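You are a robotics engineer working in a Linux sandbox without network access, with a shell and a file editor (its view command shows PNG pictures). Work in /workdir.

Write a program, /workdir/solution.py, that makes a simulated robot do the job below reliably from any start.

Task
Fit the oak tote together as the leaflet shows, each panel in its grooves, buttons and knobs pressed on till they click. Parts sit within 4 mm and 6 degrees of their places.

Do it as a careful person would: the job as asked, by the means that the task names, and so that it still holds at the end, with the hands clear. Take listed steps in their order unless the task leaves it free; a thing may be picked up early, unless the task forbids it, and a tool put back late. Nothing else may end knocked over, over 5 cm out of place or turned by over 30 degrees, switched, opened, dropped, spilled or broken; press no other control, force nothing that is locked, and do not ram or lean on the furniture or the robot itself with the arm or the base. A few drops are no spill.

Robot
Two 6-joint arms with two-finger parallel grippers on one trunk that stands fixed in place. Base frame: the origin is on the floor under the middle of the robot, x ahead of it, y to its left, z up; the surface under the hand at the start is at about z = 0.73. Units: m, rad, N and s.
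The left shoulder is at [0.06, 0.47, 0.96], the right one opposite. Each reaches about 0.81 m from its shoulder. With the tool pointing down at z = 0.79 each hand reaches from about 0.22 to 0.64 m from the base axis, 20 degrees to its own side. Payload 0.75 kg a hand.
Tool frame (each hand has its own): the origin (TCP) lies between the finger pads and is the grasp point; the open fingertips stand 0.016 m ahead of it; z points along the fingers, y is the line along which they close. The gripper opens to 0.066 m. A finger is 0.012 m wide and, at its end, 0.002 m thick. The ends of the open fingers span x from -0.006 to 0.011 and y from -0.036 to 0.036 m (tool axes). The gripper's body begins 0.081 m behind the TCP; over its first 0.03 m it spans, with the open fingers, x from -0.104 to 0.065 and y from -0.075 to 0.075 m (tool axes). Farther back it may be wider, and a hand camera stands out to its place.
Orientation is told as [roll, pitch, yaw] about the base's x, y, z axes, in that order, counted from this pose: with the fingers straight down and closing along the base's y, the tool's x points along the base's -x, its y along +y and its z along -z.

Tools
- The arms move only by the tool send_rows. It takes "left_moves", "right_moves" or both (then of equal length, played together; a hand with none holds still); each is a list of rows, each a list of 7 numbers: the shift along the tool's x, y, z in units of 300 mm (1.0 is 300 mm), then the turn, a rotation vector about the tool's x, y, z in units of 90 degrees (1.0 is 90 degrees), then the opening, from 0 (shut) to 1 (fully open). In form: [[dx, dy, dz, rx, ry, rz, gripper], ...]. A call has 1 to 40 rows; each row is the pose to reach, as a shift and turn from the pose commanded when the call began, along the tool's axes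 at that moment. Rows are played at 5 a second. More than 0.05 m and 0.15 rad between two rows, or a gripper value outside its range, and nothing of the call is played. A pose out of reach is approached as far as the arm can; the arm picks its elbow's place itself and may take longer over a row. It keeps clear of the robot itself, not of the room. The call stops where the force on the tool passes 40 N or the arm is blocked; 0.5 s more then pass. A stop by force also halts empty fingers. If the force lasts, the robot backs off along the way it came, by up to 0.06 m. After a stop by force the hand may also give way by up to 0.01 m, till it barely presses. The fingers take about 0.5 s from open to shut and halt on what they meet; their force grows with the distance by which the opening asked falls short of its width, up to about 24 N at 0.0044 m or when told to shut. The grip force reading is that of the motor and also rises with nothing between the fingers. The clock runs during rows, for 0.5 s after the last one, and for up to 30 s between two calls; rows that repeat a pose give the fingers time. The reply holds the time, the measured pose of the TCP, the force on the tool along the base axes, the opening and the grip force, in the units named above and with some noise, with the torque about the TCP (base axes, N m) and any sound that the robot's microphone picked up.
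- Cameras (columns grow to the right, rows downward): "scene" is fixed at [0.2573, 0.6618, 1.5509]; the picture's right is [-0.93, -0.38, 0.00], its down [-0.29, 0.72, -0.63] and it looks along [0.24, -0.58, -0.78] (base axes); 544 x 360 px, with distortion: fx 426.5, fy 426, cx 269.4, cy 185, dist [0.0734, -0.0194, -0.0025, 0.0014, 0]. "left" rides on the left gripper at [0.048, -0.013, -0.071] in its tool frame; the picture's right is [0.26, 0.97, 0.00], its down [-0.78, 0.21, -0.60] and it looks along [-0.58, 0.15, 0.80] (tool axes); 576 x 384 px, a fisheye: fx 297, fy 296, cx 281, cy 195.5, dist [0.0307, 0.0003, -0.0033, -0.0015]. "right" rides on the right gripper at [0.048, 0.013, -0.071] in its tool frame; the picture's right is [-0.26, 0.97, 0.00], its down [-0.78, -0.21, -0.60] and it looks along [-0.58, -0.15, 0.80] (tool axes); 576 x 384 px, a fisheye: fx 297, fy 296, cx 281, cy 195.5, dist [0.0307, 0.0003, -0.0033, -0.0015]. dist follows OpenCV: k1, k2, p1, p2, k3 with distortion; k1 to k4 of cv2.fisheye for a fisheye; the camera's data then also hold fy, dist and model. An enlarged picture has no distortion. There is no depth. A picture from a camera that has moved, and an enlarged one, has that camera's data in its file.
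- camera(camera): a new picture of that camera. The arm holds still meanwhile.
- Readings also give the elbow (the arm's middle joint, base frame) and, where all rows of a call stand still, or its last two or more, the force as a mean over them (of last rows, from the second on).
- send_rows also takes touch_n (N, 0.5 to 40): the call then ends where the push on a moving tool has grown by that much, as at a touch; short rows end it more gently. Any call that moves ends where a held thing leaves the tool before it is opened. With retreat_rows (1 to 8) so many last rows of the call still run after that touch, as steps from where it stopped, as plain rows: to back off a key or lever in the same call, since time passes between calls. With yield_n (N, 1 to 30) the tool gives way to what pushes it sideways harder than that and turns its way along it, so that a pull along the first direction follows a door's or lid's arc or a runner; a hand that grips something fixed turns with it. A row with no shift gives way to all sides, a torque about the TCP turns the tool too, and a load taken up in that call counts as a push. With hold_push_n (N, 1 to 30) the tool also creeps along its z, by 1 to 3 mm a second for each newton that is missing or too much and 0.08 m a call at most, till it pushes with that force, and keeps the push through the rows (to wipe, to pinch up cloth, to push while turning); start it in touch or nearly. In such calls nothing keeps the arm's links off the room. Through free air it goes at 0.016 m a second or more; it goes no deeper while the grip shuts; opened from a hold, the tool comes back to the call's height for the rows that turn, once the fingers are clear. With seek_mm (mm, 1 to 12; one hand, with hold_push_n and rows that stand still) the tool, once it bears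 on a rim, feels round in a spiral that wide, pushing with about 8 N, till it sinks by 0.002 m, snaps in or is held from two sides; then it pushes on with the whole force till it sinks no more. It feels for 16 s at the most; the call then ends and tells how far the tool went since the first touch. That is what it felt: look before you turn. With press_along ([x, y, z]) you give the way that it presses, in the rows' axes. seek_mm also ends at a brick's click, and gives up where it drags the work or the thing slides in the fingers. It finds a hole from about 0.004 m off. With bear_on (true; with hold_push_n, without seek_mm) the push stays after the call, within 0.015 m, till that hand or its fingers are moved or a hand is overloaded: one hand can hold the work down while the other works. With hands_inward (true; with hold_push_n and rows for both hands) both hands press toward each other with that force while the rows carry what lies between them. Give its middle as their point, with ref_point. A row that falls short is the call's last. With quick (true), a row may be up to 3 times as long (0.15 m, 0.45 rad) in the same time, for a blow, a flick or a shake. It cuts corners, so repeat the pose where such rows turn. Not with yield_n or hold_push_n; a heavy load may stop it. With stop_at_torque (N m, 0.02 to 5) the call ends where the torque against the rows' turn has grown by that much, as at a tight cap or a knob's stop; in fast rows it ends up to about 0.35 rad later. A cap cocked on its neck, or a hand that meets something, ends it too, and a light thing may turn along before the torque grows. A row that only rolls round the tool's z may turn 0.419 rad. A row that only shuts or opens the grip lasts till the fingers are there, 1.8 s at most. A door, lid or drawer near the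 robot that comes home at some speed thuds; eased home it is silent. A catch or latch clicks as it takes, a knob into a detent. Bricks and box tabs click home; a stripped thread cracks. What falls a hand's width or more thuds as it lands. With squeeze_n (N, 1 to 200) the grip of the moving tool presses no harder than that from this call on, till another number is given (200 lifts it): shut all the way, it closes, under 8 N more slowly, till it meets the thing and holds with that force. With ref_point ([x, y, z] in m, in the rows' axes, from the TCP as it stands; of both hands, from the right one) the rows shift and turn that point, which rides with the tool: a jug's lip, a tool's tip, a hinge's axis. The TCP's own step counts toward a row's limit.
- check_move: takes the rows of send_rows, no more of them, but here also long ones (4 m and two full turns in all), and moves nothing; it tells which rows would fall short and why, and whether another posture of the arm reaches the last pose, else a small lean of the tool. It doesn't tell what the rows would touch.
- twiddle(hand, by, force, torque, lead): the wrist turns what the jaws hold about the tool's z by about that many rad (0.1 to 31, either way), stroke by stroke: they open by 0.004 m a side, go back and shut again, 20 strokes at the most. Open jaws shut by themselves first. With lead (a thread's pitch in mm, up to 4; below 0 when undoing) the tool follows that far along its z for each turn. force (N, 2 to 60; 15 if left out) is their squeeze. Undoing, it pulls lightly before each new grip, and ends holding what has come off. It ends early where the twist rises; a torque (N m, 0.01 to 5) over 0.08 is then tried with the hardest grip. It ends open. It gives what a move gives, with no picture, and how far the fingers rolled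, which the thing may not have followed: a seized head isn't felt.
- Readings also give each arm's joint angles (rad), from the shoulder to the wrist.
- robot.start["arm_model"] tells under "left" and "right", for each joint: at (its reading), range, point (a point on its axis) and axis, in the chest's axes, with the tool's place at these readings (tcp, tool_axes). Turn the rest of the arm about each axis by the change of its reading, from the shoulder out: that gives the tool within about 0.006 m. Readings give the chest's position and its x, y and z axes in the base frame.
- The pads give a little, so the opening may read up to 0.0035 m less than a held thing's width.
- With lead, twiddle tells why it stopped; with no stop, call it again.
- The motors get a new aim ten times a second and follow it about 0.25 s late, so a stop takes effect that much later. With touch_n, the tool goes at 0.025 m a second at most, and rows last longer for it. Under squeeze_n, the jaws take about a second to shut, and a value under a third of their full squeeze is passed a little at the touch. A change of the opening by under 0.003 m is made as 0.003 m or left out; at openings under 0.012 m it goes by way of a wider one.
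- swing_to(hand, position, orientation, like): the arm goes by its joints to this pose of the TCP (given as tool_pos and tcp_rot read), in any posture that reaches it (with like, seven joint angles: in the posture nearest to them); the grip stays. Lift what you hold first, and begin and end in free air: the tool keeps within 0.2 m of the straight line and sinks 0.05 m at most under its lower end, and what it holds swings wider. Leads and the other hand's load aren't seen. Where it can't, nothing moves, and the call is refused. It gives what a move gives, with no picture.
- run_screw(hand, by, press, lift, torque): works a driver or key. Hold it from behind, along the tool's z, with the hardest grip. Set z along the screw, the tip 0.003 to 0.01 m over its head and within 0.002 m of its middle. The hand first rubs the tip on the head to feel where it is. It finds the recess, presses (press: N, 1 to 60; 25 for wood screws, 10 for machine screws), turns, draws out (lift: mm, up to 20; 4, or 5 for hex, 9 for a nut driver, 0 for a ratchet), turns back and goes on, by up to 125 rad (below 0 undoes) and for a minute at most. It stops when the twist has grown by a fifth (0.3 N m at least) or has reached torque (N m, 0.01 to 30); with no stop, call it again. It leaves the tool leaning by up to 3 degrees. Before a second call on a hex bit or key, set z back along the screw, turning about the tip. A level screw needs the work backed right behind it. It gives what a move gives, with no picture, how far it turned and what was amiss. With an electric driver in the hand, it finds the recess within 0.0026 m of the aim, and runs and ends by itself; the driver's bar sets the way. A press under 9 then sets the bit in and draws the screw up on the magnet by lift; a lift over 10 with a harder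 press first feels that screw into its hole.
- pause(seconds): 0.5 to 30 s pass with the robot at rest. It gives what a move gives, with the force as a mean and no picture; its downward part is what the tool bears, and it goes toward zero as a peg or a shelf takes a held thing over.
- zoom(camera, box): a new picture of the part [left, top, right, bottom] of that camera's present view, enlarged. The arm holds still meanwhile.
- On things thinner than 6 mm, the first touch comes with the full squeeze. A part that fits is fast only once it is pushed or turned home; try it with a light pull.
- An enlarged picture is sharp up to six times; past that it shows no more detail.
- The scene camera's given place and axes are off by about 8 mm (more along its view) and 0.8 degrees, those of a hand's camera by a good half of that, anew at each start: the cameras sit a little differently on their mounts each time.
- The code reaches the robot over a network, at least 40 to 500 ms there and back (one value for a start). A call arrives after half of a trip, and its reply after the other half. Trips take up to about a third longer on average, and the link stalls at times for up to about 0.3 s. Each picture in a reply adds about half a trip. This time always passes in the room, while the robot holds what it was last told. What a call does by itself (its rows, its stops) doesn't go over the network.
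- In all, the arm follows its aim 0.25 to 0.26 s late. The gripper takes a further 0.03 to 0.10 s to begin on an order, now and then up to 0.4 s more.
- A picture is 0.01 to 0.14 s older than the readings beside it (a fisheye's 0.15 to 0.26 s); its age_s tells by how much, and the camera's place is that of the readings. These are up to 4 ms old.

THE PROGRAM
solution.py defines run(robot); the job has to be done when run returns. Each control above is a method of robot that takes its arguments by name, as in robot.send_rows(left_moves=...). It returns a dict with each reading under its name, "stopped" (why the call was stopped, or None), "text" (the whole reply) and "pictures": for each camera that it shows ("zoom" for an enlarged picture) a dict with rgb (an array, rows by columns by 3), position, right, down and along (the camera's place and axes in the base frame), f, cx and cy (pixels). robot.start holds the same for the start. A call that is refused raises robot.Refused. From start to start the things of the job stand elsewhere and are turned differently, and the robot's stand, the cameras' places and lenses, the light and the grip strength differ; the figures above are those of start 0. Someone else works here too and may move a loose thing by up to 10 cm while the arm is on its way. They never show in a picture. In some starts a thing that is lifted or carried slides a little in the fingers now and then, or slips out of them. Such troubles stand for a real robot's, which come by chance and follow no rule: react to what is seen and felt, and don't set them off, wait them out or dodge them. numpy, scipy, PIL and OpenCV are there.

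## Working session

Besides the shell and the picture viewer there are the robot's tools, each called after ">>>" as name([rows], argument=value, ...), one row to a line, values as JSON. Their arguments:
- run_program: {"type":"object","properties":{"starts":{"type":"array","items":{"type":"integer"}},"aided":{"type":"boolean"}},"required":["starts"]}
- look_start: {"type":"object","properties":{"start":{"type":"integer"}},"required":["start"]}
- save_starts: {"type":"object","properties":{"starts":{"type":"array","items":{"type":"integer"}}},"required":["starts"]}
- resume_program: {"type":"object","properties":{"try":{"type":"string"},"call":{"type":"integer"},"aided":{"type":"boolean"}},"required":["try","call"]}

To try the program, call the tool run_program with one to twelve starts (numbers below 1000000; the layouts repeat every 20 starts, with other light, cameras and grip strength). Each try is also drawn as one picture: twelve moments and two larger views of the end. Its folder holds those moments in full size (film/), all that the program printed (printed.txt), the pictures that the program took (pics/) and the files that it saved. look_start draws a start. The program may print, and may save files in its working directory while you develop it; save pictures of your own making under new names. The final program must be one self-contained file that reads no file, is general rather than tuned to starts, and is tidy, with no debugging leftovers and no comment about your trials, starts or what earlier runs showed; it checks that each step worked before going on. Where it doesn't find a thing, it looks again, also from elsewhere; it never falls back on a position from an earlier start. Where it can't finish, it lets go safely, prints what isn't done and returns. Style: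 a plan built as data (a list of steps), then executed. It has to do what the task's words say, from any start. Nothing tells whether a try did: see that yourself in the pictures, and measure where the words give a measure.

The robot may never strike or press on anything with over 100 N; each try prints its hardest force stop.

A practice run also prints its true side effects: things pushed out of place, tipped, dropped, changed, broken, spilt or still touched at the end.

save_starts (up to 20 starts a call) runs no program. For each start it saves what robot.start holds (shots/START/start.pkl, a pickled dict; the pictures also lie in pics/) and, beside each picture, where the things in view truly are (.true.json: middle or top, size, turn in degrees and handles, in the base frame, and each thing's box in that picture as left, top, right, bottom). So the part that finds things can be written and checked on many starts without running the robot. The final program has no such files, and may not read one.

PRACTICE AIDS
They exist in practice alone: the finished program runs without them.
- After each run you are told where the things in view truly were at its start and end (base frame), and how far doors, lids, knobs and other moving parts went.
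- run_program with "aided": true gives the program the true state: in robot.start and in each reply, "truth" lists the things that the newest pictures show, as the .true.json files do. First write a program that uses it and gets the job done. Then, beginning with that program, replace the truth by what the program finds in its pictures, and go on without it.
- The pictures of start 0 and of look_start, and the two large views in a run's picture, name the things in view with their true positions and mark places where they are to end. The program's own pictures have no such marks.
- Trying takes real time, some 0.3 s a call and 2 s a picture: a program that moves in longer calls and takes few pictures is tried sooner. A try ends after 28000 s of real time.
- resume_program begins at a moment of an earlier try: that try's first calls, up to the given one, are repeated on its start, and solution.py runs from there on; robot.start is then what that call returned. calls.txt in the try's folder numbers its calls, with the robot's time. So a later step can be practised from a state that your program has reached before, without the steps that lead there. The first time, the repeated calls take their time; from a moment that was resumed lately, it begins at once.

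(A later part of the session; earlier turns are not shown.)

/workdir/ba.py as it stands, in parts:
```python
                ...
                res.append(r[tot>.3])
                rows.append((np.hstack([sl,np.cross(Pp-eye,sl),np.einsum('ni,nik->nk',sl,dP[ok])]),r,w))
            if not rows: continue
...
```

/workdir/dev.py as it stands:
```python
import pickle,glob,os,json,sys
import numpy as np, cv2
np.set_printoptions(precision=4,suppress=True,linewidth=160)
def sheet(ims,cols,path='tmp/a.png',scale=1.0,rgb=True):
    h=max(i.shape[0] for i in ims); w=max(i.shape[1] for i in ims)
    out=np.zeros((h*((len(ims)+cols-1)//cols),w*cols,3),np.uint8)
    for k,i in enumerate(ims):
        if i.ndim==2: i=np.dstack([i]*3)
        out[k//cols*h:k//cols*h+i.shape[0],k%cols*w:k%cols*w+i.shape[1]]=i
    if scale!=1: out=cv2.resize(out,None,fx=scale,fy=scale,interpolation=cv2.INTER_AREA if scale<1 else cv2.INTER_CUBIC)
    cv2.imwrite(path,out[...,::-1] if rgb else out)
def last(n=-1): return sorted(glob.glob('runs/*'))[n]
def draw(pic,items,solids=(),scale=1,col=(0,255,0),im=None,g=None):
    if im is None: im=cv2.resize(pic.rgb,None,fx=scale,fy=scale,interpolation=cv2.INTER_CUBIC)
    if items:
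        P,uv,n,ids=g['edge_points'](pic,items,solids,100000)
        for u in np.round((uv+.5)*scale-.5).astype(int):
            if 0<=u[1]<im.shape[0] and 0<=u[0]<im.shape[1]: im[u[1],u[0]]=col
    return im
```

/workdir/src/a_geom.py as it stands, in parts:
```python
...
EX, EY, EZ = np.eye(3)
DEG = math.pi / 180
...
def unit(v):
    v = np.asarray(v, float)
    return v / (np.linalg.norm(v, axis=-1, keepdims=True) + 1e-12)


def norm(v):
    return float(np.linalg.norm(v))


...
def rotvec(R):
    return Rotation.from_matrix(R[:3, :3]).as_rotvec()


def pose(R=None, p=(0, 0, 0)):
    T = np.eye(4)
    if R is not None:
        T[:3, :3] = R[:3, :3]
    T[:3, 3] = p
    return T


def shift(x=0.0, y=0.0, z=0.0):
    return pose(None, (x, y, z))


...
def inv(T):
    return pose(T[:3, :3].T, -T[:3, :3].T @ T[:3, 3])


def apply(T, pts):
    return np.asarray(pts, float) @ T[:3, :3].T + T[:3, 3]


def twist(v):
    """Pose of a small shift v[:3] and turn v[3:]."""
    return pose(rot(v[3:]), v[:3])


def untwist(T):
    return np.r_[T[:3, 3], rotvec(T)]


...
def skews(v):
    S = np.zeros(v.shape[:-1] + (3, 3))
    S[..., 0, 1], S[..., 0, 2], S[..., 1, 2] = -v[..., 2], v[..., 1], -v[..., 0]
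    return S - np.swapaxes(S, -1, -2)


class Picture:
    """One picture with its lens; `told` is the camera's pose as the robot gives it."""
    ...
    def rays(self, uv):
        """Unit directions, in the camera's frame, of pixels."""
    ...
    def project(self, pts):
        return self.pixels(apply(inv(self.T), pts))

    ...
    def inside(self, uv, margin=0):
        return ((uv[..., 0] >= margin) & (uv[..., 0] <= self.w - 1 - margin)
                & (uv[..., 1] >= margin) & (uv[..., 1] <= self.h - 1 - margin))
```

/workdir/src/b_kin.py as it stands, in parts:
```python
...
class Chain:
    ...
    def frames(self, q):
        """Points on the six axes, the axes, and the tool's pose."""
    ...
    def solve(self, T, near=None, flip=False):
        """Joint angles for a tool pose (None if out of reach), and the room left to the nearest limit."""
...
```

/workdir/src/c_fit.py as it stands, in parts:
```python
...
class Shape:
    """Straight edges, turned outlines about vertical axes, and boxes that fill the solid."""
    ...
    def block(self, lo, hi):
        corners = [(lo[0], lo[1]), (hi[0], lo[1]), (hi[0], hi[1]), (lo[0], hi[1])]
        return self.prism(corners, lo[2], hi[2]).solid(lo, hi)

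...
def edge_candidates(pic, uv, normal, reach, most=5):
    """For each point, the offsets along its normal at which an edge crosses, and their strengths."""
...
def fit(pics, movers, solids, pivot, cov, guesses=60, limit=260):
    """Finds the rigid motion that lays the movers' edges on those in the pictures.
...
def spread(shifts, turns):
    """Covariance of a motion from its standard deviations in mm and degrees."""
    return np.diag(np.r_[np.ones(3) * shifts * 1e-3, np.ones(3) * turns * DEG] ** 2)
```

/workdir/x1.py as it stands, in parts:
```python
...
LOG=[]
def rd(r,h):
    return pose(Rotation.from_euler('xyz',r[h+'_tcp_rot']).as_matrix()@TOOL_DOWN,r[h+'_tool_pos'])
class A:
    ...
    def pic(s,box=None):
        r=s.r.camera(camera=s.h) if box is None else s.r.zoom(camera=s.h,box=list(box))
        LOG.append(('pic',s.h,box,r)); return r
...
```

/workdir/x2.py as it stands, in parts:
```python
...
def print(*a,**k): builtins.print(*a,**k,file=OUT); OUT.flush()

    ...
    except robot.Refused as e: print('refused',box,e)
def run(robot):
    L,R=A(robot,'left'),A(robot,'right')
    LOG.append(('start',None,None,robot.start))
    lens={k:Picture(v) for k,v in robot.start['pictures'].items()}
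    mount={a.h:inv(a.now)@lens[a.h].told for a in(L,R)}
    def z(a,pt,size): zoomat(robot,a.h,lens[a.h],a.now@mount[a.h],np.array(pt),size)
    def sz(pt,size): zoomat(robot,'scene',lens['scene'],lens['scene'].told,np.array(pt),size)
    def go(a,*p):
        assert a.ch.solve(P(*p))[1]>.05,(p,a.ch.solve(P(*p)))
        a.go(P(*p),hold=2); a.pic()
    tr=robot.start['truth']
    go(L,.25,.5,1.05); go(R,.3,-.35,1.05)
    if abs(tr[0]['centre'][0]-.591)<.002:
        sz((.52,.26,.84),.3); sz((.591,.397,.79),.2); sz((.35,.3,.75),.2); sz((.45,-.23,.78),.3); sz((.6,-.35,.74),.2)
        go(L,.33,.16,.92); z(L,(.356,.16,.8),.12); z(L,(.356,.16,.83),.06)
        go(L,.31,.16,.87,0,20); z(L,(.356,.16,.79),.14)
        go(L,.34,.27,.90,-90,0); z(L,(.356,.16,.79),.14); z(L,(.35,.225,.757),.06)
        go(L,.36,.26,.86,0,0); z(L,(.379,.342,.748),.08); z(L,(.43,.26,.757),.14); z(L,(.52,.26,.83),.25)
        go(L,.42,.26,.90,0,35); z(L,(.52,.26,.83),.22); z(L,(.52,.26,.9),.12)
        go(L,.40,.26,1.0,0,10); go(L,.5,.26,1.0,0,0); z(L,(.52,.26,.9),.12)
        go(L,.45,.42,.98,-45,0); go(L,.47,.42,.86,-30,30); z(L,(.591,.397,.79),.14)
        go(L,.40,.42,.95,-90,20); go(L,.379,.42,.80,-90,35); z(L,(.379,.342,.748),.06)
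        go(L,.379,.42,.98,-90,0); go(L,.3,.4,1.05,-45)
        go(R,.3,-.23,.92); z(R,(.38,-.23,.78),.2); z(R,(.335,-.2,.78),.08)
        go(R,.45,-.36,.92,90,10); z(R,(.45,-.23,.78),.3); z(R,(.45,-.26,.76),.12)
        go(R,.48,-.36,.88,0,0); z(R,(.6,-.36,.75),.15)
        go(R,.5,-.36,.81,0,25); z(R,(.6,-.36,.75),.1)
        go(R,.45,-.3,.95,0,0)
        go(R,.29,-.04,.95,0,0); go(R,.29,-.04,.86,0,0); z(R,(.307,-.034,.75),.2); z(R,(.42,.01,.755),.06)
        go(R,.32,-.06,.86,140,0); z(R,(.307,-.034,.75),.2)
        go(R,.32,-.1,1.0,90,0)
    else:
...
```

View /workdir/tmp/a.png

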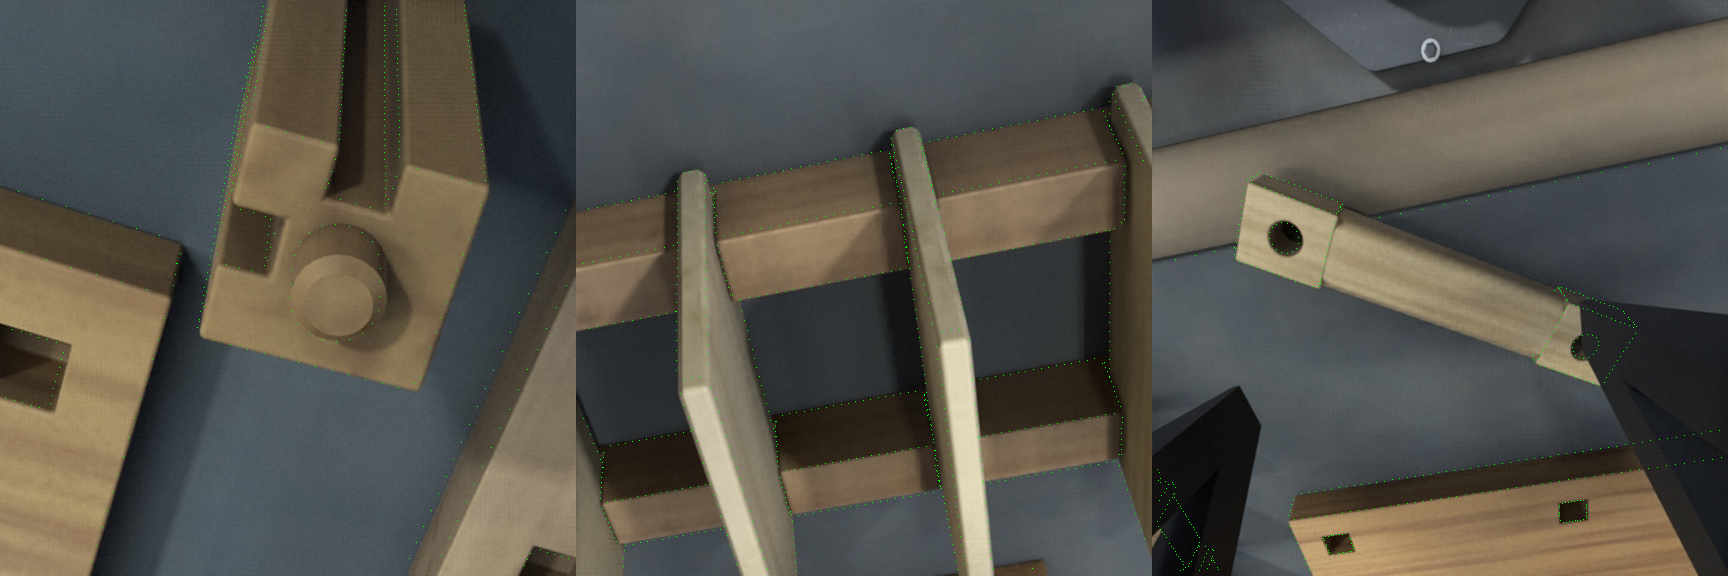

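```bash
cd /workdir
cat > t3.py <<'EOF'
from dev import *
exec(open('src/a_geom.py').read()+open('src/b_kin.py').read()+open('src/c_fit.py').read()+open('x1.py').read())
th,G=pickle.load(open('tmp/ba.pkl','rb'))
st=pickle.load(open('shots/0/start.pkl','rb'))
CH={h:Chain(st['arm_model'][h],np.array([0,0,.96])) for h in('left','right')}
def grav(ch,q):
    P,A,T=ch.frames(q)
    m=[(0.8,(P[1]+P[2])/2*1.0,1),(0.8,(P[2]+P[3])/2,2),(0.9,P[3]+T[:3,2]*.08-T[:3,0]*.015,5)]
    return np.array([sum(np.dot(np.cross(c-P[j],-9.81*EZ*w),A[j]) for w,c,k in m if k>=j) for j in range(6)])
data={}
for g in G:
    if g['h']=='scene' or 'info' not in g: continue
    h=g['h']; tool=rd(g['r'],h); q=np.array(g['r'][h+'_joint angles'])[[0,1,3,4,5,6]]
    data.setdefault((g['start'],h),[]).append((g,tool,q))
for key,L in data.items():
    ch=CH[key[1]]; rows=[]; prev=None
    for g,tool,q in L:
        P,A,T=ch.frames(q); p=tool[:3,3]
        E=shift(*-p)@g['T']@inv(g['told'])@shift(*p); y=untwist(E)
        J=np.vstack([np.cross(A,p-P).T,A.T]); R=tool[:3,:3]
        M=np.zeros((6,6)); M[:3,:3]=R; M[3:,3:]=R
        tau=grav(ch,q); dq=np.sign(q-prev) if prev is not None else q*0; prev=q
        cov=np.linalg.inv(g['info']+np.eye(6)); 
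        rows.append((y,dict(off=J,mount=M,sag=J*tau,sgn=J*np.tanh(tau/.05),dir=J*dq,lin=J*q,sin=np.hstack([J*np.sin(q),J*np.cos(q)]),sin2=np.hstack([J*np.sin(2*q),J*np.cos(2*q)]),base=np.block([[np.eye(3),-skews(p-ch.shoulder)],[np.zeros((3,3)),np.eye(3)]])),np.sqrt(np.diag(cov)),J))
    W=np.array([1e3]*3+[1/DEG*4]*3)
    print(key,len(rows),'rms',np.sqrt(np.mean([r[0]**2 for r in rows],0))*W/[1,1,1,4,4,4],'meas',np.median([r[2] for r in rows],0)*W/[1,1,1,4,4,4])
    for names in (['off','mount'],['off','mount','sag'],['off','mount','sag','dir'],['off','mount','sag','sgn'],['off','mount','sag','lin'],['off','mount','sag','sin'],['off','mount','sag','base'],['off','mount','sag','sgn','dir','sin']):
        X=np.vstack([np.hstack([r[1][n] for n in names])*W[:,None] for r in rows]); Y=np.concatenate([r[0]*W for r in rows]); w=np.ones(len(Y))
        for _ in range(5):
            x=np.linalg.solve(X.T@(X*w[:,None])+np.eye(X.shape[1])*100,X.T@(w*Y)); e=Y-X@x; w=1/(1+(e/2)**2)
        e=e.reshape(-1,6)/[1,1,1,4,4,4]
        print('  ',names[2:],np.round(1.48*np.median(np.abs(e),0),2), np.round(x[12:]/DEG,2) if names[-1] in('sgn','dir','sag') else '')
EOF
python3 t3.py
```

```text
(0, 'right') 40 rms [1.0589 4.2593 2.171  1.1086 1.364  4.0356] meas [0.1499 0.1346 0.1121 0.023  0.0302 0.0156]
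   [] [0.79 0.58 0.62 0.19 0.16 0.09] 
   ['sag'] [0.79 0.49 0.4  0.17 0.17 0.08] [ 0.   -0.04 -0.05  0.16  0.26 -0.94]
   ['sag', 'dir'] [0.76 0.64 0.44 0.17 0.15 0.08] [ 0.   -0.04  0.02  0.06  0.08 -0.77 -0.    0.01  0.03 -0.04 -0.03 -0.01]
   ['sag', 'sgn'] [0.79 0.55 0.41 0.18 0.16 0.08] [ 0.   -0.04 -0.04  0.16  0.28 -0.04  0.    0.23 -0.15 -0.   -0.02 -0.06]
   ['sag', 'lin'] [0.56 0.51 0.44 0.17 0.15 0.09] 
   ['sag', 'sin'] [0.74 0.6  0.49 0.15 0.16 0.08] 
   ['sag', 'base'] [0.25 0.33 0.28 0.06 0.05 0.03] 
   ['sag', 'sgn', 'dir', 'sin'] [0.66 0.62 0.49 0.13 0.14 0.08] 
(0, 'left') 41 rms [1.7291 6.1927 2.0218 1.3917 1.1594 4.0414] meas [0.1224 0.1126 0.1101 0.019  0.029  0.0143]
   [] [0.56 0.61 0.44 0.11 0.08 0.06] 
   ['sag'] [0.54 0.67 0.52 0.11 0.08 0.07] [ 0.    0.01 -0.08  0.16 -0.07  0.48]
   ['sag', 'dir'] [0.51 0.61 0.49 0.12 0.09 0.06] [ 0.    0.01 -0.1   0.21  0.07  0.37  0.01  0.   -0.01  0.01  0.03 -0.  ]
   ['sag', 'sgn'] [0.49 0.66 0.51 0.09 0.09 0.07] [ 0.    0.01 -0.08  0.05  0.08  0.05  0.   -0.11  0.12  0.03 -0.05  0.03]
   ['sag', 'lin'] [0.56 0.6  0.45 0.12 0.07 0.07] 
   ['sag', 'sin'] [0.57 0.68 0.44 0.11 0.06 0.06] 
   ['sag', 'base'] [0.25 0.35 0.23 0.04 0.07 0.06] 
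   ['sag', 'sgn', 'dir', 'sin'] [0.52 0.58 0.46 0.1  0.07 0.06] 
(9, 'right') 25 rms [4.0863 3.5202 4.1898 1.8005 2.6304 3.3162] meas [0.1697 0.1743 0.1496 0.028  0.0342 0.0217]
   [] [0.3  0.26 0.3  0.12 0.11 0.11] 
   ['sag'] [0.33 0.31 0.3  0.13 0.09 0.12] [ 0.    0.02 -0.17 -0.1   0.34 -0.7 ]
   ['sag', 'dir'] [0.36 0.38 0.29 0.13 0.08 0.1 ] [ 0.    0.01 -0.09 -0.12  0.12 -0.89 -0.01 -0.   -0.    0.01 -0.05  0.01]
   ['sag', 'sgn'] [0.28 0.29 0.27 0.13 0.08 0.12] [ 0.    0.02 -0.16 -0.05  0.41 -0.11  0.   -0.    0.13 -0.01 -0.05 -0.04]
   ['sag', 'lin'] [0.31 0.33 0.33 0.14 0.08 0.11] 
   ['sag', 'sin'] [0.23 0.36 0.3  0.15 0.07 0.08] 
   ['sag', 'base'] [0.22 0.29 0.34 0.06 0.07 0.09] 
   ['sag', 'sgn', 'dir', 'sin'] [0.26 0.38 0.27 0.13 0.08 0.06] 
(9, 'left') 26 rms [4.2623 7.867  2.9597 1.982  1.8838 3.9294] meas [0.1582 0.1634 0.1366 0.0276 0.0346 0.0197]
   [] [1.44 1.7  1.1  0.24 0.29 0.18] 
   ['sag'] [0.89 1.14 1.01 0.37 0.25 0.14] [ 0.   -0.02 -0.45 -0.74  1.01  0.87]
   ['sag', 'dir'] [0.71 0.91 1.02 0.33 0.21 0.15] [ 0.   -0.04 -0.27 -1.02  0.65  0.98 -0.03  0.07  0.11 -0.08  0.03  0.01]
   ['sag', 'sgn'] [0.93 1.18 1.02 0.36 0.25 0.12] [ 0.   -0.03 -0.47 -0.66  0.74 -0.1   0.    0.67  0.01 -0.04  0.13  0.09]
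   ['sag', 'lin'] [0.7  0.75 1.02 0.33 0.26 0.21] 
   ['sag', 'sin'] [0.66 0.79 1.01 0.34 0.19 0.29] 
   ['sag', 'base'] [0.38 0.46 0.28 0.07 0.07 0.08] 
   ['sag', 'sgn', 'dir', 'sin'] [0.66 0.81 1.04 0.32 0.15 0.24] 
(13, 'right') 26 rms [2.6482 6.1694 1.8527 0.3768 1.8461 2.2855] meas [0.1557 0.1703 0.1276 0.0271 0.0342 0.0212]
   [] [0.65 0.77 0.45 0.08 0.19 0.06] 
   ['sag'] [0.69 0.7  0.33 0.1  0.08 0.07] [ 0.   -0.   -0.25 -0.61  0.26  0.69]
   ['sag', 'dir'] [0.58 0.61 0.29 0.11 0.1  0.06] [ 0.   -0.01 -0.15 -0.68 -0.04  0.42 -0.02  0.01  0.03 -0.01 -0.03  0.01]
   ['sag', 'sgn'] [0.64 0.72 0.32 0.1  0.09 0.06] [ 0.   -0.   -0.23 -0.58  0.39 -0.11  0.    0.31  0.2  -0.01 -0.1   0.05]
   ['sag', 'lin'] [0.47 0.38 0.3  0.12 0.08 0.05] 
   ['sag', 'sin'] [0.44 0.41 0.29 0.12 0.09 0.06] 
   ['sag', 'base'] [0.32 0.27 0.28 0.06 0.07 0.06] 
   ['sag', 'sgn', 'dir', 'sin'] [0.36 0.42 0.29 0.14 0.1  0.07] 
(13, 'left') 20 rms [3.8413 9.9469 2.0345 1.5941 3.507  1.6844] meas [0.1622 0.1561 0.1363 0.0283 0.0335 0.0188]
   [] [1.75 1.99 1.32 0.12 0.26 0.14] 
   ['sag'] [1.53 1.25 0.83 0.25 0.23 0.11] [ 0.   -0.16 -0.44 -1.62  0.02  0.49]
   ['sag', 'dir'] [1.39 1.23 0.74 0.27 0.24 0.12] [ 0.   -0.16 -0.31 -1.61 -0.21  0.05 -0.01  0.03  0.05  0.02 -0.01  0.02]
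   ['sag', 'sgn'] [1.54 1.41 0.82 0.26 0.25 0.12] [ 0.   -0.16 -0.42 -1.88 -0.2   0.07  0.    1.93 -0.77  0.03  0.13  0.04]
   ['sag', 'lin'] [1.06 0.79 0.71 0.18 0.22 0.23] 
   ['sag', 'sin'] [0.91 0.77 0.78 0.2  0.2  0.22] 
   ['sag', 'base'] [0.59 0.4  0.45 0.12 0.07 0.1 ] 
   ['sag', 'sgn', 'dir', 'sin'] [0.86 0.57 0.75 0.17 0.2  0.23] 
```

```bash
cd /workdir
python3 - <<'EOF'
s=open('x2.py').read()
s=s[:s.index('def run(')]
s+='''
def run(robot):
    L,R=A(robot,'left'),A(robot,'right')
    LOG.append(('start',None,None,robot.start))
    L.go(P(.3,.4,1.05)); 
    T0=P(.44,-.1,.9,20,15)
    R.go(T0,hold=2)
    for i in range(6): R.go(T0)
    for i in range(3):
        r=robot.pause(seconds=1); LOG.append(('pause','right',T0,r))
    q0,_=R.ch.solve(T0)
    for j in range(6):
        for u in [4,8,12,16,20,24,28,32,28,24,20,16,12,8,4,0,-4,-8,-12,-16,-20,-24,-20,-16,-12,-8,-4,0]:
            q=q0.copy(); q[j]+=u*1e-3
            R.go(R.ch.frames(q)[2]); LOG[-1]+=(j,u)
    R.go(P(.46,-.02,.85,90,0)); R.go(P(.47,0,.82,90,0))
    for g in(1,.75,.5,.25,0):
        R.grip=g; R.go(R.cmd,hold=4); R.pic(); R.pic((120,150,460,160))
    R.grip=1; R.go(P(.44,-.1,.9,20,15)); R.go(P(.3,-.35,1.05))
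    L.go(P(.42,.1,1.0,-45,0)); L.go(P(.45,.06,.95,-90,0)); L.go(P(.45,.06,.84,-90,0))
    for g in(1,.75,.5,.25,0):
        L.grip=g; L.go(L.cmd,hold=4); L.pic(); L.pic((110,150,450,160))
    pickle.dump(LOG,open('log.pkl','wb'))
'''
open('x2.py','w').write(s)
EOF
cat src/a_geom.py src/b_kin.py x1.py x2.py > solution.py
```

```text
(no output)
```

>>> run_program(starts=[9])

```text
start 9: the program ran to its end; ended at 220 s after 216 calls; force stops 0; side effects: none; picture: runs/007_start9/film.png
truly, at the start (base frame, m): corner post middle [0.572, 0.402, 0.787], turned -74.0 degrees; corner post middle [0.637, 0.265, 0.787], turned 155.0 degrees; corner post middle [0.294, 0.423, 0.778], turned -4.0 degrees; corner post middle [0.58, 0.29, 0.787], turned -45.0 degrees; tall post middle [0.52, 0.225, 0.835], turned -90.0 degrees; tall post middle [0.52, 0.291, 0.835], turned -90.0 degrees; ply panel middle [0.335, -0.23, 0.778], turned -90.0 degrees; ply panel middle [0.381, -0.23, 0.778], turned -90.0 degrees; ply panel middle [0.427, -0.23, 0.778], turned -90.0 degrees; ply panel middle [0.473, -0.23, 0.778], turned -90.0 degrees; ply panel middle [0.519, -0.23, 0.778], turned -90.0 degrees; ply panel middle [0.565, -0.23, 0.778], turned -90.0 degrees; carrying bar middle [0.349, -0.08, 0.749], turned 80.0 degrees; red button middle [0.288, 0.336, 0.748], turned -148.0 degrees; red button middle [0.476, 0.364, 0.748], turned 139.0 degrees; red button middle [0.309, 0.12, 0.748], turned 169.0 degrees
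truly, at the end (base frame, m): corner post middle [0.572, 0.402, 0.787], turned -74.0 degrees; corner post middle [0.637, 0.265, 0.787], turned 155.0 degrees; corner post middle [0.294, 0.423, 0.778], turned -4.0 degrees; corner post middle [0.58, 0.29, 0.787], turned -45.0 degrees; tall post middle [0.52, 0.225, 0.835], turned -90.0 degrees; tall post middle [0.52, 0.291, 0.835], turned -90.0 degrees; ply panel middle [0.335, -0.23, 0.778], turned -90.0 degrees; ply panel middle [0.381, -0.23, 0.778], turned -90.0 degrees; ply panel middle [0.427, -0.23, 0.778], turned -90.0 degrees; ply panel middle [0.473, -0.23, 0.778], turned -90.0 degrees; ply panel middle [0.519, -0.23, 0.778], turned -90.0 degrees; ply panel middle [0.565, -0.23, 0.778], turned -90.0 degrees; carrying bar middle [0.349, -0.08, 0.749], turned 80.0 degrees; red button middle [0.288, 0.336, 0.748], turned -148.0 degrees; red button middle [0.476, 0.364, 0.748], turned 139.0 degrees; red button middle [0.309, 0.12, 0.748], turned 169.0 degrees
```

```bash
cd /workdir; cat > t1.py <<'EOF'
from dev import *
exec(open('src/a_geom.py').read()+open('src/b_kin.py').read()+open('x1.py').read())
LOG=pickle.load(open(last()+'/log.pkl','rb'))
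st=LOG[0][3]; ch=Chain(st['arm_model']['right'],np.array([0,0,.96]))
T0=P(.44,-.1,.9,20,15); q0,_=ch.solve(T0)
def Q(r): return np.array(r['right_joint angles'])[[0,1,3,4,5,6]]
for l in LOG[2:12]: print(l[0],np.round((Q(l[3])-q0)*1000),l[3]['right_tool_pos'],l[3]['right_contact_force'])
for j in range(6):
    S=[l for l in LOG if len(l)==6 and l[4]==j]
    if j==0: print('  ',' '.join('%3d'%l[5] for l in S))
    print(j,'',' '.join('%3d'%round((Q(l[3])-q0)[j]*1000) for l in S),'others sd',np.round(np.std([Q(l[3]) for l in S],0)*1000,1))
j=1
print(np.array([np.round((Q(l[3])-q0)*1000) for l in LOG if len(l)==6 and l[4]==5]).T.astype(int))
ims=[list(l[3]['pictures'].values())[0]['rgb'] for l in LOG if l[0]=='pic']
sheet([ims[i] for i in(1,5,9,11,15,19)],3)
EOF
python3 t1.py
```

```text
move [ -1. -12.   1.   5.   0.   2.] [0.4402, -0.0992, 0.9062] [0.9, 1.8, 3.1]
move [ -1. -12.   1.   5.   0.   2.] [0.4401, -0.0993, 0.9059] [0.6, 1.9, 3.7]
move [ -1. -12.   1.   5.   0.   2.] [0.4403, -0.0996, 0.9054] [1.0, 1.3, 3.0]
move [ -1. -12.   1.   5.   0.   2.] [0.4402, -0.0997, 0.9051] [1.6, 0.8, 3.4]
move [ -1. -10.   2.   5.  -2.   2.] [0.4399, -0.0997, 0.905] [0.2, 0.1, 3.7]
move [ -1. -10.   2.   5.  -2.   2.] [0.4399, -0.0998, 0.9047] [0.6, 0.7, 3.0]
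move [ -1. -10.   2.   5.  -2.   2.] [0.4398, -0.0999, 0.9045] [-0.6, -0.1, 3.0]
pause [ -1. -10.   4.   5.  -2.   2.] [0.4396, -0.1001, 0.9039] [-0.6, -0.6, 2.7]
pause [ -1. -10.   4.   4.  -2.  -0.] [0.4395, -0.1002, 0.9036] [-0.6, -0.1, 1.8]
pause [ -1. -10.   4.   4.  -2.  -0.] [0.4395, -0.1005, 0.9031] [-0.2, 0.6, 2.0]
     4   8  12  16  20  24  28  32  28  24  20  16  12   8   4   0  -4  -8 -12 -16 -20 -24 -20 -16 -12  -8  -4   0
0    1   6   8  11  15  20  25  30  30  25  22  18  11  11   8   1  -3  -8  -8 -15 -20 -22 -22 -17 -15 -10  -4  -1 others sd [15.9  1.6  1.8  1.6  2.   2.8]
1   -3   0   0   6  13  16  18  21  21  21  21  21  21  21  21  21  18  16  11   9   4  -1  -1  -3  -3  -3  -3  -3 others sd [ 0.9 10.   1.7  1.   2.6  3.2]
2    2   2   4   6   9  13  21  23  23  23  23  21   8   8   6   6  -6 -10 -10 -17 -19 -20 -20 -22 -20 -20 -13 -10 others sd [ 0.8  1.1 15.5  2.   4.1  3.4]
3    5   5  18  19  19  21  32  33  33  30  30  28  14  14  14   4   2   2 -10 -12 -12 -12 -12 -12  -9  -7  -5  -2 others sd [ 0.   1.   1.4 15.8  2.1  3. ]
4    2  12  14  14  14  28  28  28  28  33  21  21  23  11  11  11  -5  -5  -3 -12 -14 -14 -14 -14 -10  -9  -9   5 others sd [ 0.6  0.   1.1  1.7 15.4  2.2]
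5   -3   9   9  11  12  14  18  18  18  18  18  19  18  18   4   4   4   2 -10 -14 -23 -23 -23 -23 -21 -21  -7  -7 others sd [ 0.   0.   0.9  1.3  3.3 15.4]
[[  1   1   1   1   1   1   1   1   1   1   1   1   1   1   1   1   1   1   1   1   1   1   1   1   1   1   1   1]
 [  2   2   2   2   2   2   2   2   2   2   2   2   2   2   2   2   2   2   2   2   2   2   2   2   2   2   2   2]
 [ -5  -5  -5  -5  -5  -5  -5  -5  -5  -6  -5  -5  -5  -5  -5  -5  -5  -5  -5  -5  -3  -3  -3  -3  -3  -3  -3  -3]
 [  5   2   2   2   2   4   5   5   5   5   4   4   2   2   2   2   2   2   2   2   5   4   4   4   5   5   5   5]
 [  5   0   0   7   9   9   9   9   9   9   4   4   4   4   4   4   4   5   2   0   0   2   2   2   0   0   0   0]
 [ -3   9   9  11  12  14  18  18  18  18  18  19  18  18   4   4   4   2 -10 -14 -23 -23 -23 -23 -21 -21  -7  -7]]
```

View /workdir/tmp/a.png

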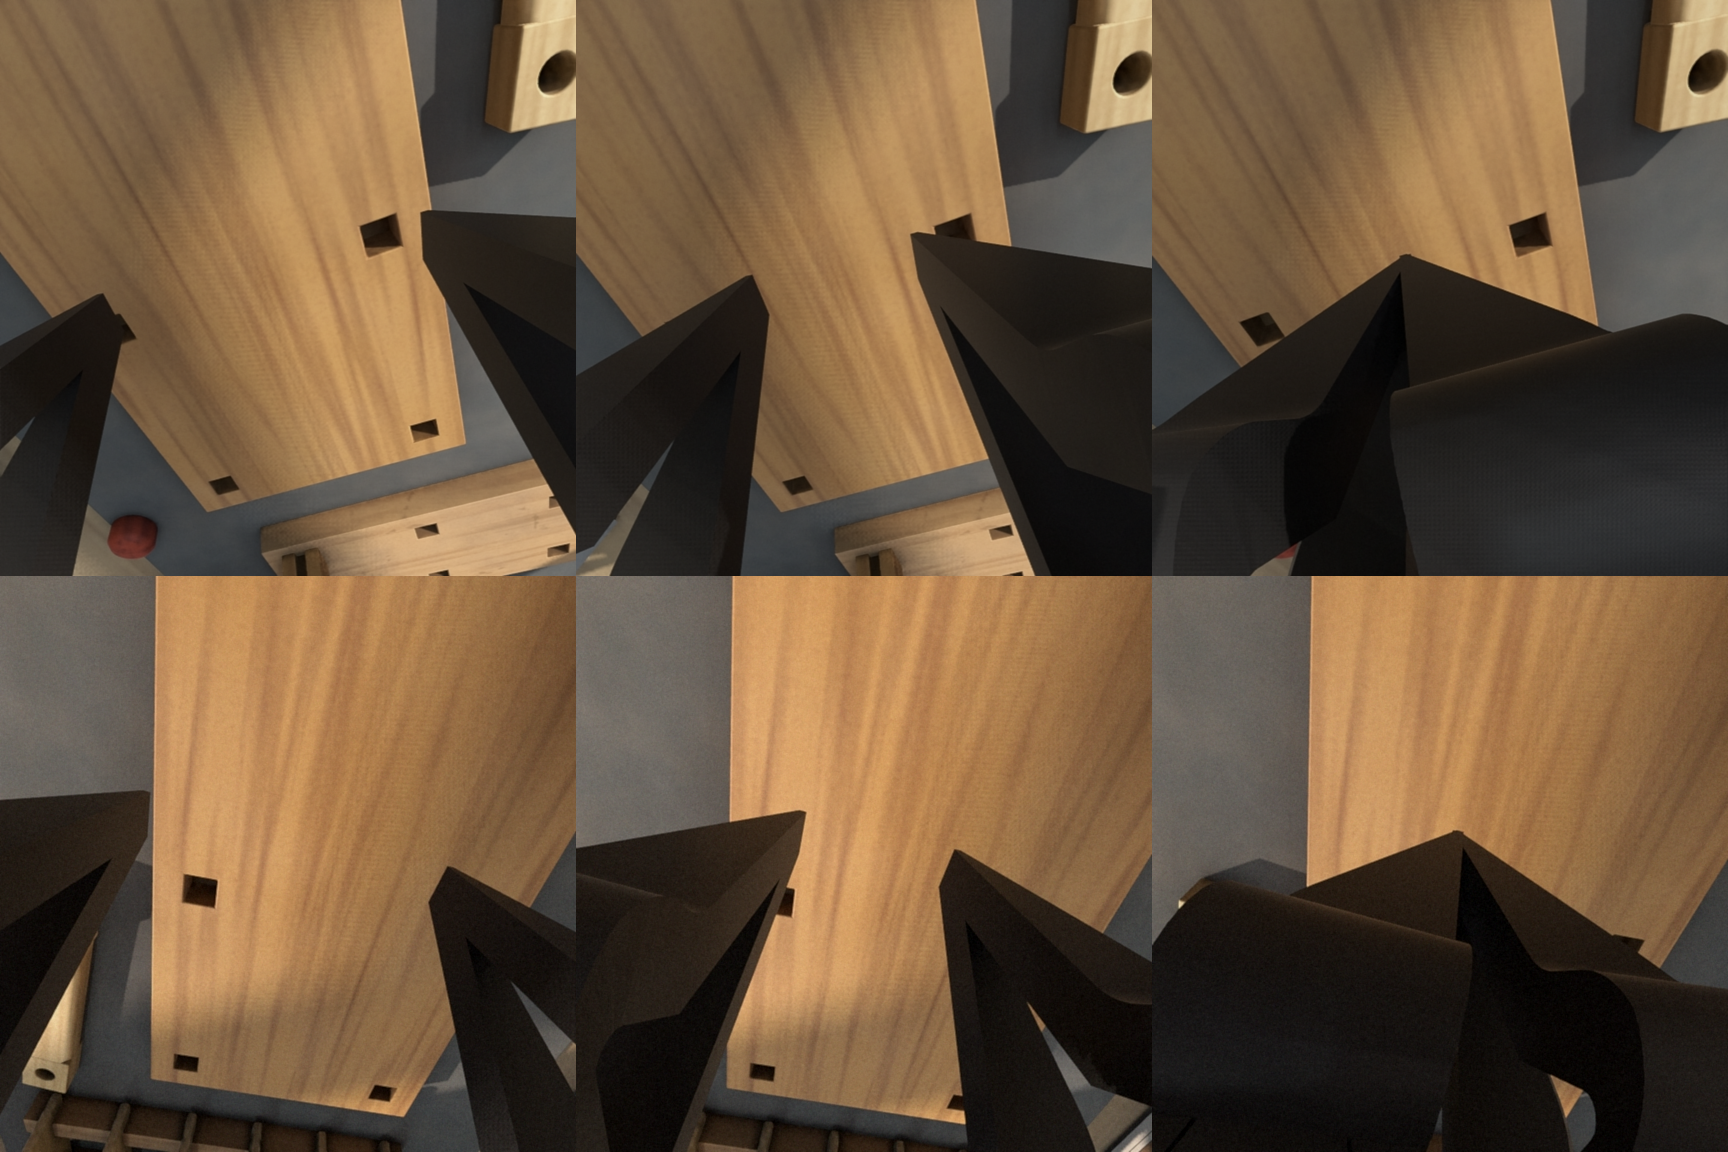

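```bash
cd /workdir
cat > fing.py <<'EOF'
from dev import *
exec(open('src/a_geom.py').read()+open('src/b_kin.py').read()+open('src/c_fit.py').read()+open('x1.py').read())
from scipy.optimize import least_squares
LOG=pickle.load(open('runs/007_start9/log.pkl','rb'))
D=[]
for i,l in enumerate(LOG):
    if l[0]=='move': m=l[3]
    if l[0]=='pic' and l[2] is not None:
        p=Picture(l[3]['pictures']['zoom']); p.M=inv(rd(m,l[1]))@p.told; p.gap=m[l[1]+'_finger_gap']; p.key=(9,l[1]); D.append(p)
print(D[0].M,D[5].M,[p.gap for p in D])
def ony(p,uv,y):
    d=p.rays(np.array(uv,float))@p.M[:3,:3].T; return p.M[:3,3]+d*((y-p.M[1,3])/d[1])
for p,s,pts in((D[0],1,[(422,212),(423,260),(576,515)]),(D[0],-1,[(103,295),(120,327),(72,576)]),(D[5],-1,[(149,217),(148,260),(0,490)]),(D[5],1,[(447,291),(430,327),(478,576)])):
    print([np.round(ony(p,u,s*p.gap/2)*1000,1) for u in pts])
for s in range(20):
    d=pickle.load(open(f'shots/{s}/start.pkl','rb'))
    for h in('left','right'):
        p=Picture(d['pictures'][h]); p.M=D[0 if h=='right' else 5].M; p.gap=d[h+'_finger_gap']; p.key=(s,h); D.append(p)
pickle.dump([(p.rgb,p.f,p.c,p.model,p.dist,p.M,p.gap,p.key) for p in D],open('tmp/fing.pkl','wb'))
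# side views of the other hand
LOG=pickle.load(open('runs/006_start0/log.pkl','rb')); th,G=pickle.load(open('tmp/ba.pkl','rb')); ims=[]
for i,j,ax in((85,82,1),(90,87,0)):
    p=Picture(LOG[i][3]['pictures']['zoom']); tool=rd(LOG[j][3],'right')
    u=np.arange(-.13,.13,.0004); w=np.arange(-.2,.04,.0004); U,W=np.meshgrid(u,w); Pp=np.zeros(U.shape+(3,)); Pp[...,ax]=U; Pp[...,2]=W
    if ax==0: Pp[...,1]=.04
    uv=p.project(apply(tool,Pp)).astype(np.float32); im=cv2.remap(p.rgb,uv,None,cv2.INTER_CUBIC); im=(255*(im/255.)**.5).astype(np.uint8)
    im[::25,::5]=(0,255,0); im[::5,::25]=(0,255,0); im[500,:]=(255,0,0); im[:,325]=(255,0,0); ims.append(im)
sheet(ims,2)
EOF
python3 fing.py
```

```text
[[-0.256  -0.776  -0.5765  0.0478]
 [ 0.9667 -0.2059 -0.1521  0.0125]
 [-0.0007 -0.5962  0.8028 -0.0717]
 [ 0.      0.      0.      1.    ]] [[ 0.2564 -0.775  -0.5776  0.0491]
 [ 0.9666  0.2066  0.1519 -0.013 ]
 [ 0.0016 -0.5972  0.8021 -0.0701]
 [ 0.      0.      0.      1.    ]] [0.066, 0.0501, 0.033, 0.0159, 0.0, 0.066, 0.0501, 0.033, 0.0159, 0.0]
[array([12.4, 33. , 12.2]), array([ 1.6, 33. , 13.8]), array([ -0.8,  33. , -43.9])]
[array([ 12. , -33. ,  11.3]), array([  3.9, -33. ,  11.1]), array([ -9. , -33. , -37.7])]
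[array([  9.8, -33. ,  21.5]), array([ -1.3, -33. ,  23.9]), array([  1.4, -33. , -39.9])]
[array([11.3, 33. , 18.2]), array([ 2.1, 33. , 17.2]), array([-10.5,  33. , -34.8])]
```

View /workdir/tmp/a.png

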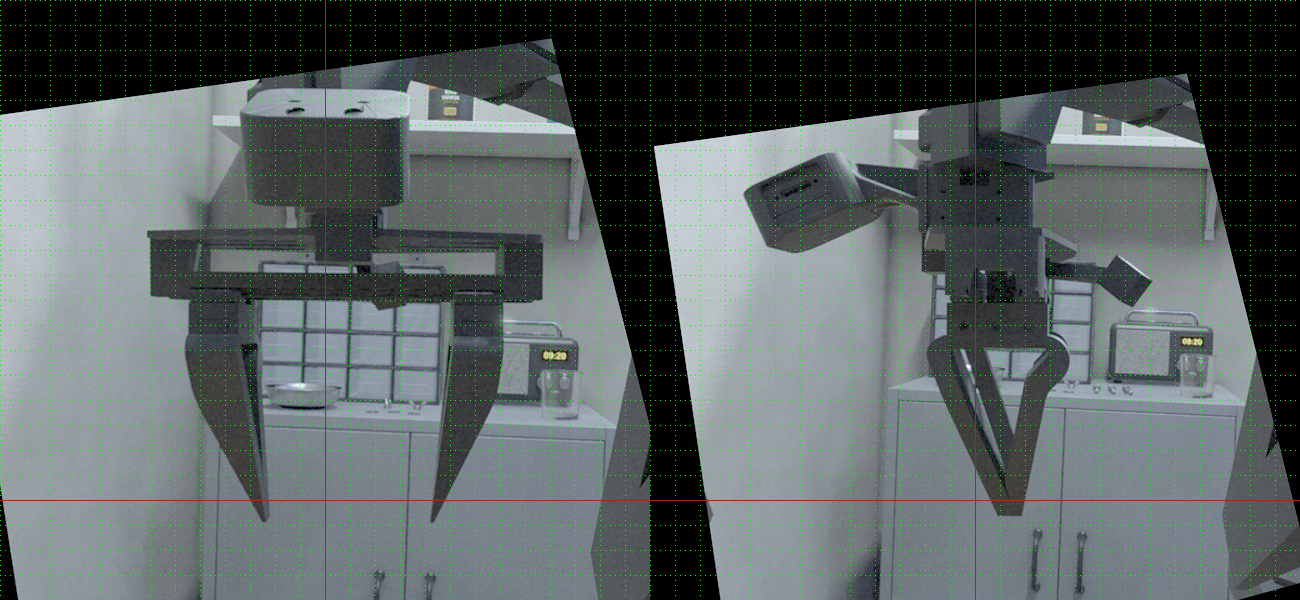

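```bash
cd /workdir
cat > fing2.py <<'EOF'
from dev import *
exec(open('src/a_geom.py').read()+open('src/b_kin.py').read()+open('src/c_fit.py').read()+open('x1.py').read())
D=[]
for rgb,f,c,model,dist,M,gap,key in pickle.load(open('tmp/fing.pkl','rb')):
    p=Picture(dict(rgb=rgb,f=f[0],fy=f[1],cx=c[0],cy=c[1],right=EX,down=EY,along=EZ,position=[0,0,0],**({'dist':dist,'model':model} if model else {})))
    p.gap=gap;p.key=key+(model,); D.append(p)
def nominal(h):
    s=1 if h=='right' else -1
    U,_,V=np.linalg.svd(np.array([[-.256*s,-.7755,-.577],[.9667,-.206*s,-.152*s],[0,-.5967,.8025]]))
    return pose(U@V,(.0483,.0128*s,-.0708))
M={p.key:nominal(p.key[1]) for p in D}
th=np.array([11.,1.5,-22.,2.,1.6,17.,14.,17.])
def fingers(th,gap):
    xb,xa,xc,yc,yt,xd,yd,xe=th/1000; s=Shape(.001)
    def line(a,b,n):
        s.spacing=norm(np.array(a)-b)/(n+.5); s.line(a,b)
    for u in(-1,1):
        g=gap/2
        line((xa,u*g,.016),(xb,u*g,.016),12); line((xa,u*g,.016),(xc,u*(g+yc),-.04),40); line((xb,u*(g+yt),.016),(xd,u*(g+yd),-.013),40)
    return s
for p in D:
    if p.gap<.06: continue
    p.T=M[p.key]; f=fit([p],[(fingers(th,p.gap),np.eye(4))],[],p.T[:3,3],spread(3.5,.5),guesses=150); M[p.key]=inv(f.motion)@p.T
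for it in range(12):
    A_=np.eye(len(th))*.01; b_=np.zeros(len(th)); back=[]; res=[]
    for key in M:
        rows=[]
        for pic in D:
            if pic.key!=key or pic.gap<.02: continue
            pic.T=M[key]; eye=pic.T[:3,3]; S=fingers(th,pic.gap); dP=np.stack([(fingers(th+e*1e-3,pic.gap).P-S.P)/1e-3 for e in np.eye(len(th))],-1)
            uv=pic.project(S.P); ok=pic.inside(uv,6); Pp=S.P[ok]; uv=uv[ok]
            t_=unit(pic.project(Pp+S.D[ok]*1e-4)-uv); n=np.column_stack([-t_[:,1],t_[:,0]])
            sl=np.stack([np.sum((pic.project(Pp+e*1e-5)-uv)*n,1) for e in np.eye(3)],1)/1e-5
            sig=np.maximum(np.linalg.norm(sl,axis=1)*.002*.75**it,.8)
            o,st=edge_candidates(pic,uv,n,int(min(35,2.5*sig.max()+2)))
            w=st**2*np.exp(-.5*(o/sig[:,None])**2); tot=w.sum(1); r=(w*o).sum(1)/(tot+1e-9); w=tot/(tot+.15)/sig**2*.3
            res.append(r[tot>.3]); rows.append((np.hstack([sl,np.cross(Pp-eye,sl),np.einsum('ni,nik->nk',sl,dP[ok])]),r,w))
        J,r,w=(np.concatenate(x) for x in zip(*rows)); H=J.T@(J*w[:,None]); gr=J.T@(w*r)
        Pi=np.linalg.inv(spread(3,.4)); N=nominal(key[1]); gr[:6]+=Pi@np.r_[M[key][:3,3]-N[:3,3],rotvec(M[key][:3,:3]@N[:3,:3].T)]
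        Hi=np.linalg.inv(H[:6,:6]+Pi); A_+=H[6:,6:]-H[6:,:6]@Hi@H[:6,6:]; b_+=gr[6:]-H[6:,:6]@Hi@gr[:6]; back.append((key,Hi,H[:6,6:],gr[:6]))
    d=np.linalg.solve(A_,b_); th+=d
    for key,Hi,B,gr in back:
        e=M[key][:3,3].copy(); M[key]=inv(shift(*e)@twist(Hi@(gr-B@d))@shift(*-e))@M[key]
print(np.std(np.concatenate(res)),th)
E=np.array([np.r_[(M[k][:3,3]-nominal(k[1])[:3,3])*1000,rotvec(M[k][:3,:3]@nominal(k[1])[:3,:3].T)/DEG] for k in M])
print('mean',E.mean(0),'sd',E.std(0))
for k,e in zip(M,E):
    if k[0]==9: print(k,e)
ims=[]
for i in(0,2,7,10,13,21):
    p=D[i]; p.T=M[p.key]; ims.append(draw(p,[(fingers(th,p.gap),np.eye(4))],g=globals())[:440])
sheet(ims,3)
EOF
python3 fing2.py
```

```text
0.18725729855790083 [  8.5392  -1.1165 -21.2893   5.5018   2.1536  14.3722  14.4706  17.    ]
mean [ 0.      0.1538 -0.1537 -0.0497 -0.0016  0.0202] sd [3.1941 2.2219 4.2156 0.1967 0.1756 0.2181]
(9, 'right', None) [-3.8187 -0.5006  2.5925 -0.4026 -0.1269  0.1074]
(9, 'left', None) [-1.4131 -0.4531 -3.1494  0.2026  0.042   0.1411]
(9, 'left', 'fisheye') [-1.5349 -0.427  -2.9991  0.0324  0.0226  0.1551]
(9, 'right', 'fisheye') [-3.9521 -0.193   3.1172 -0.2252 -0.2008  0.1179]
```

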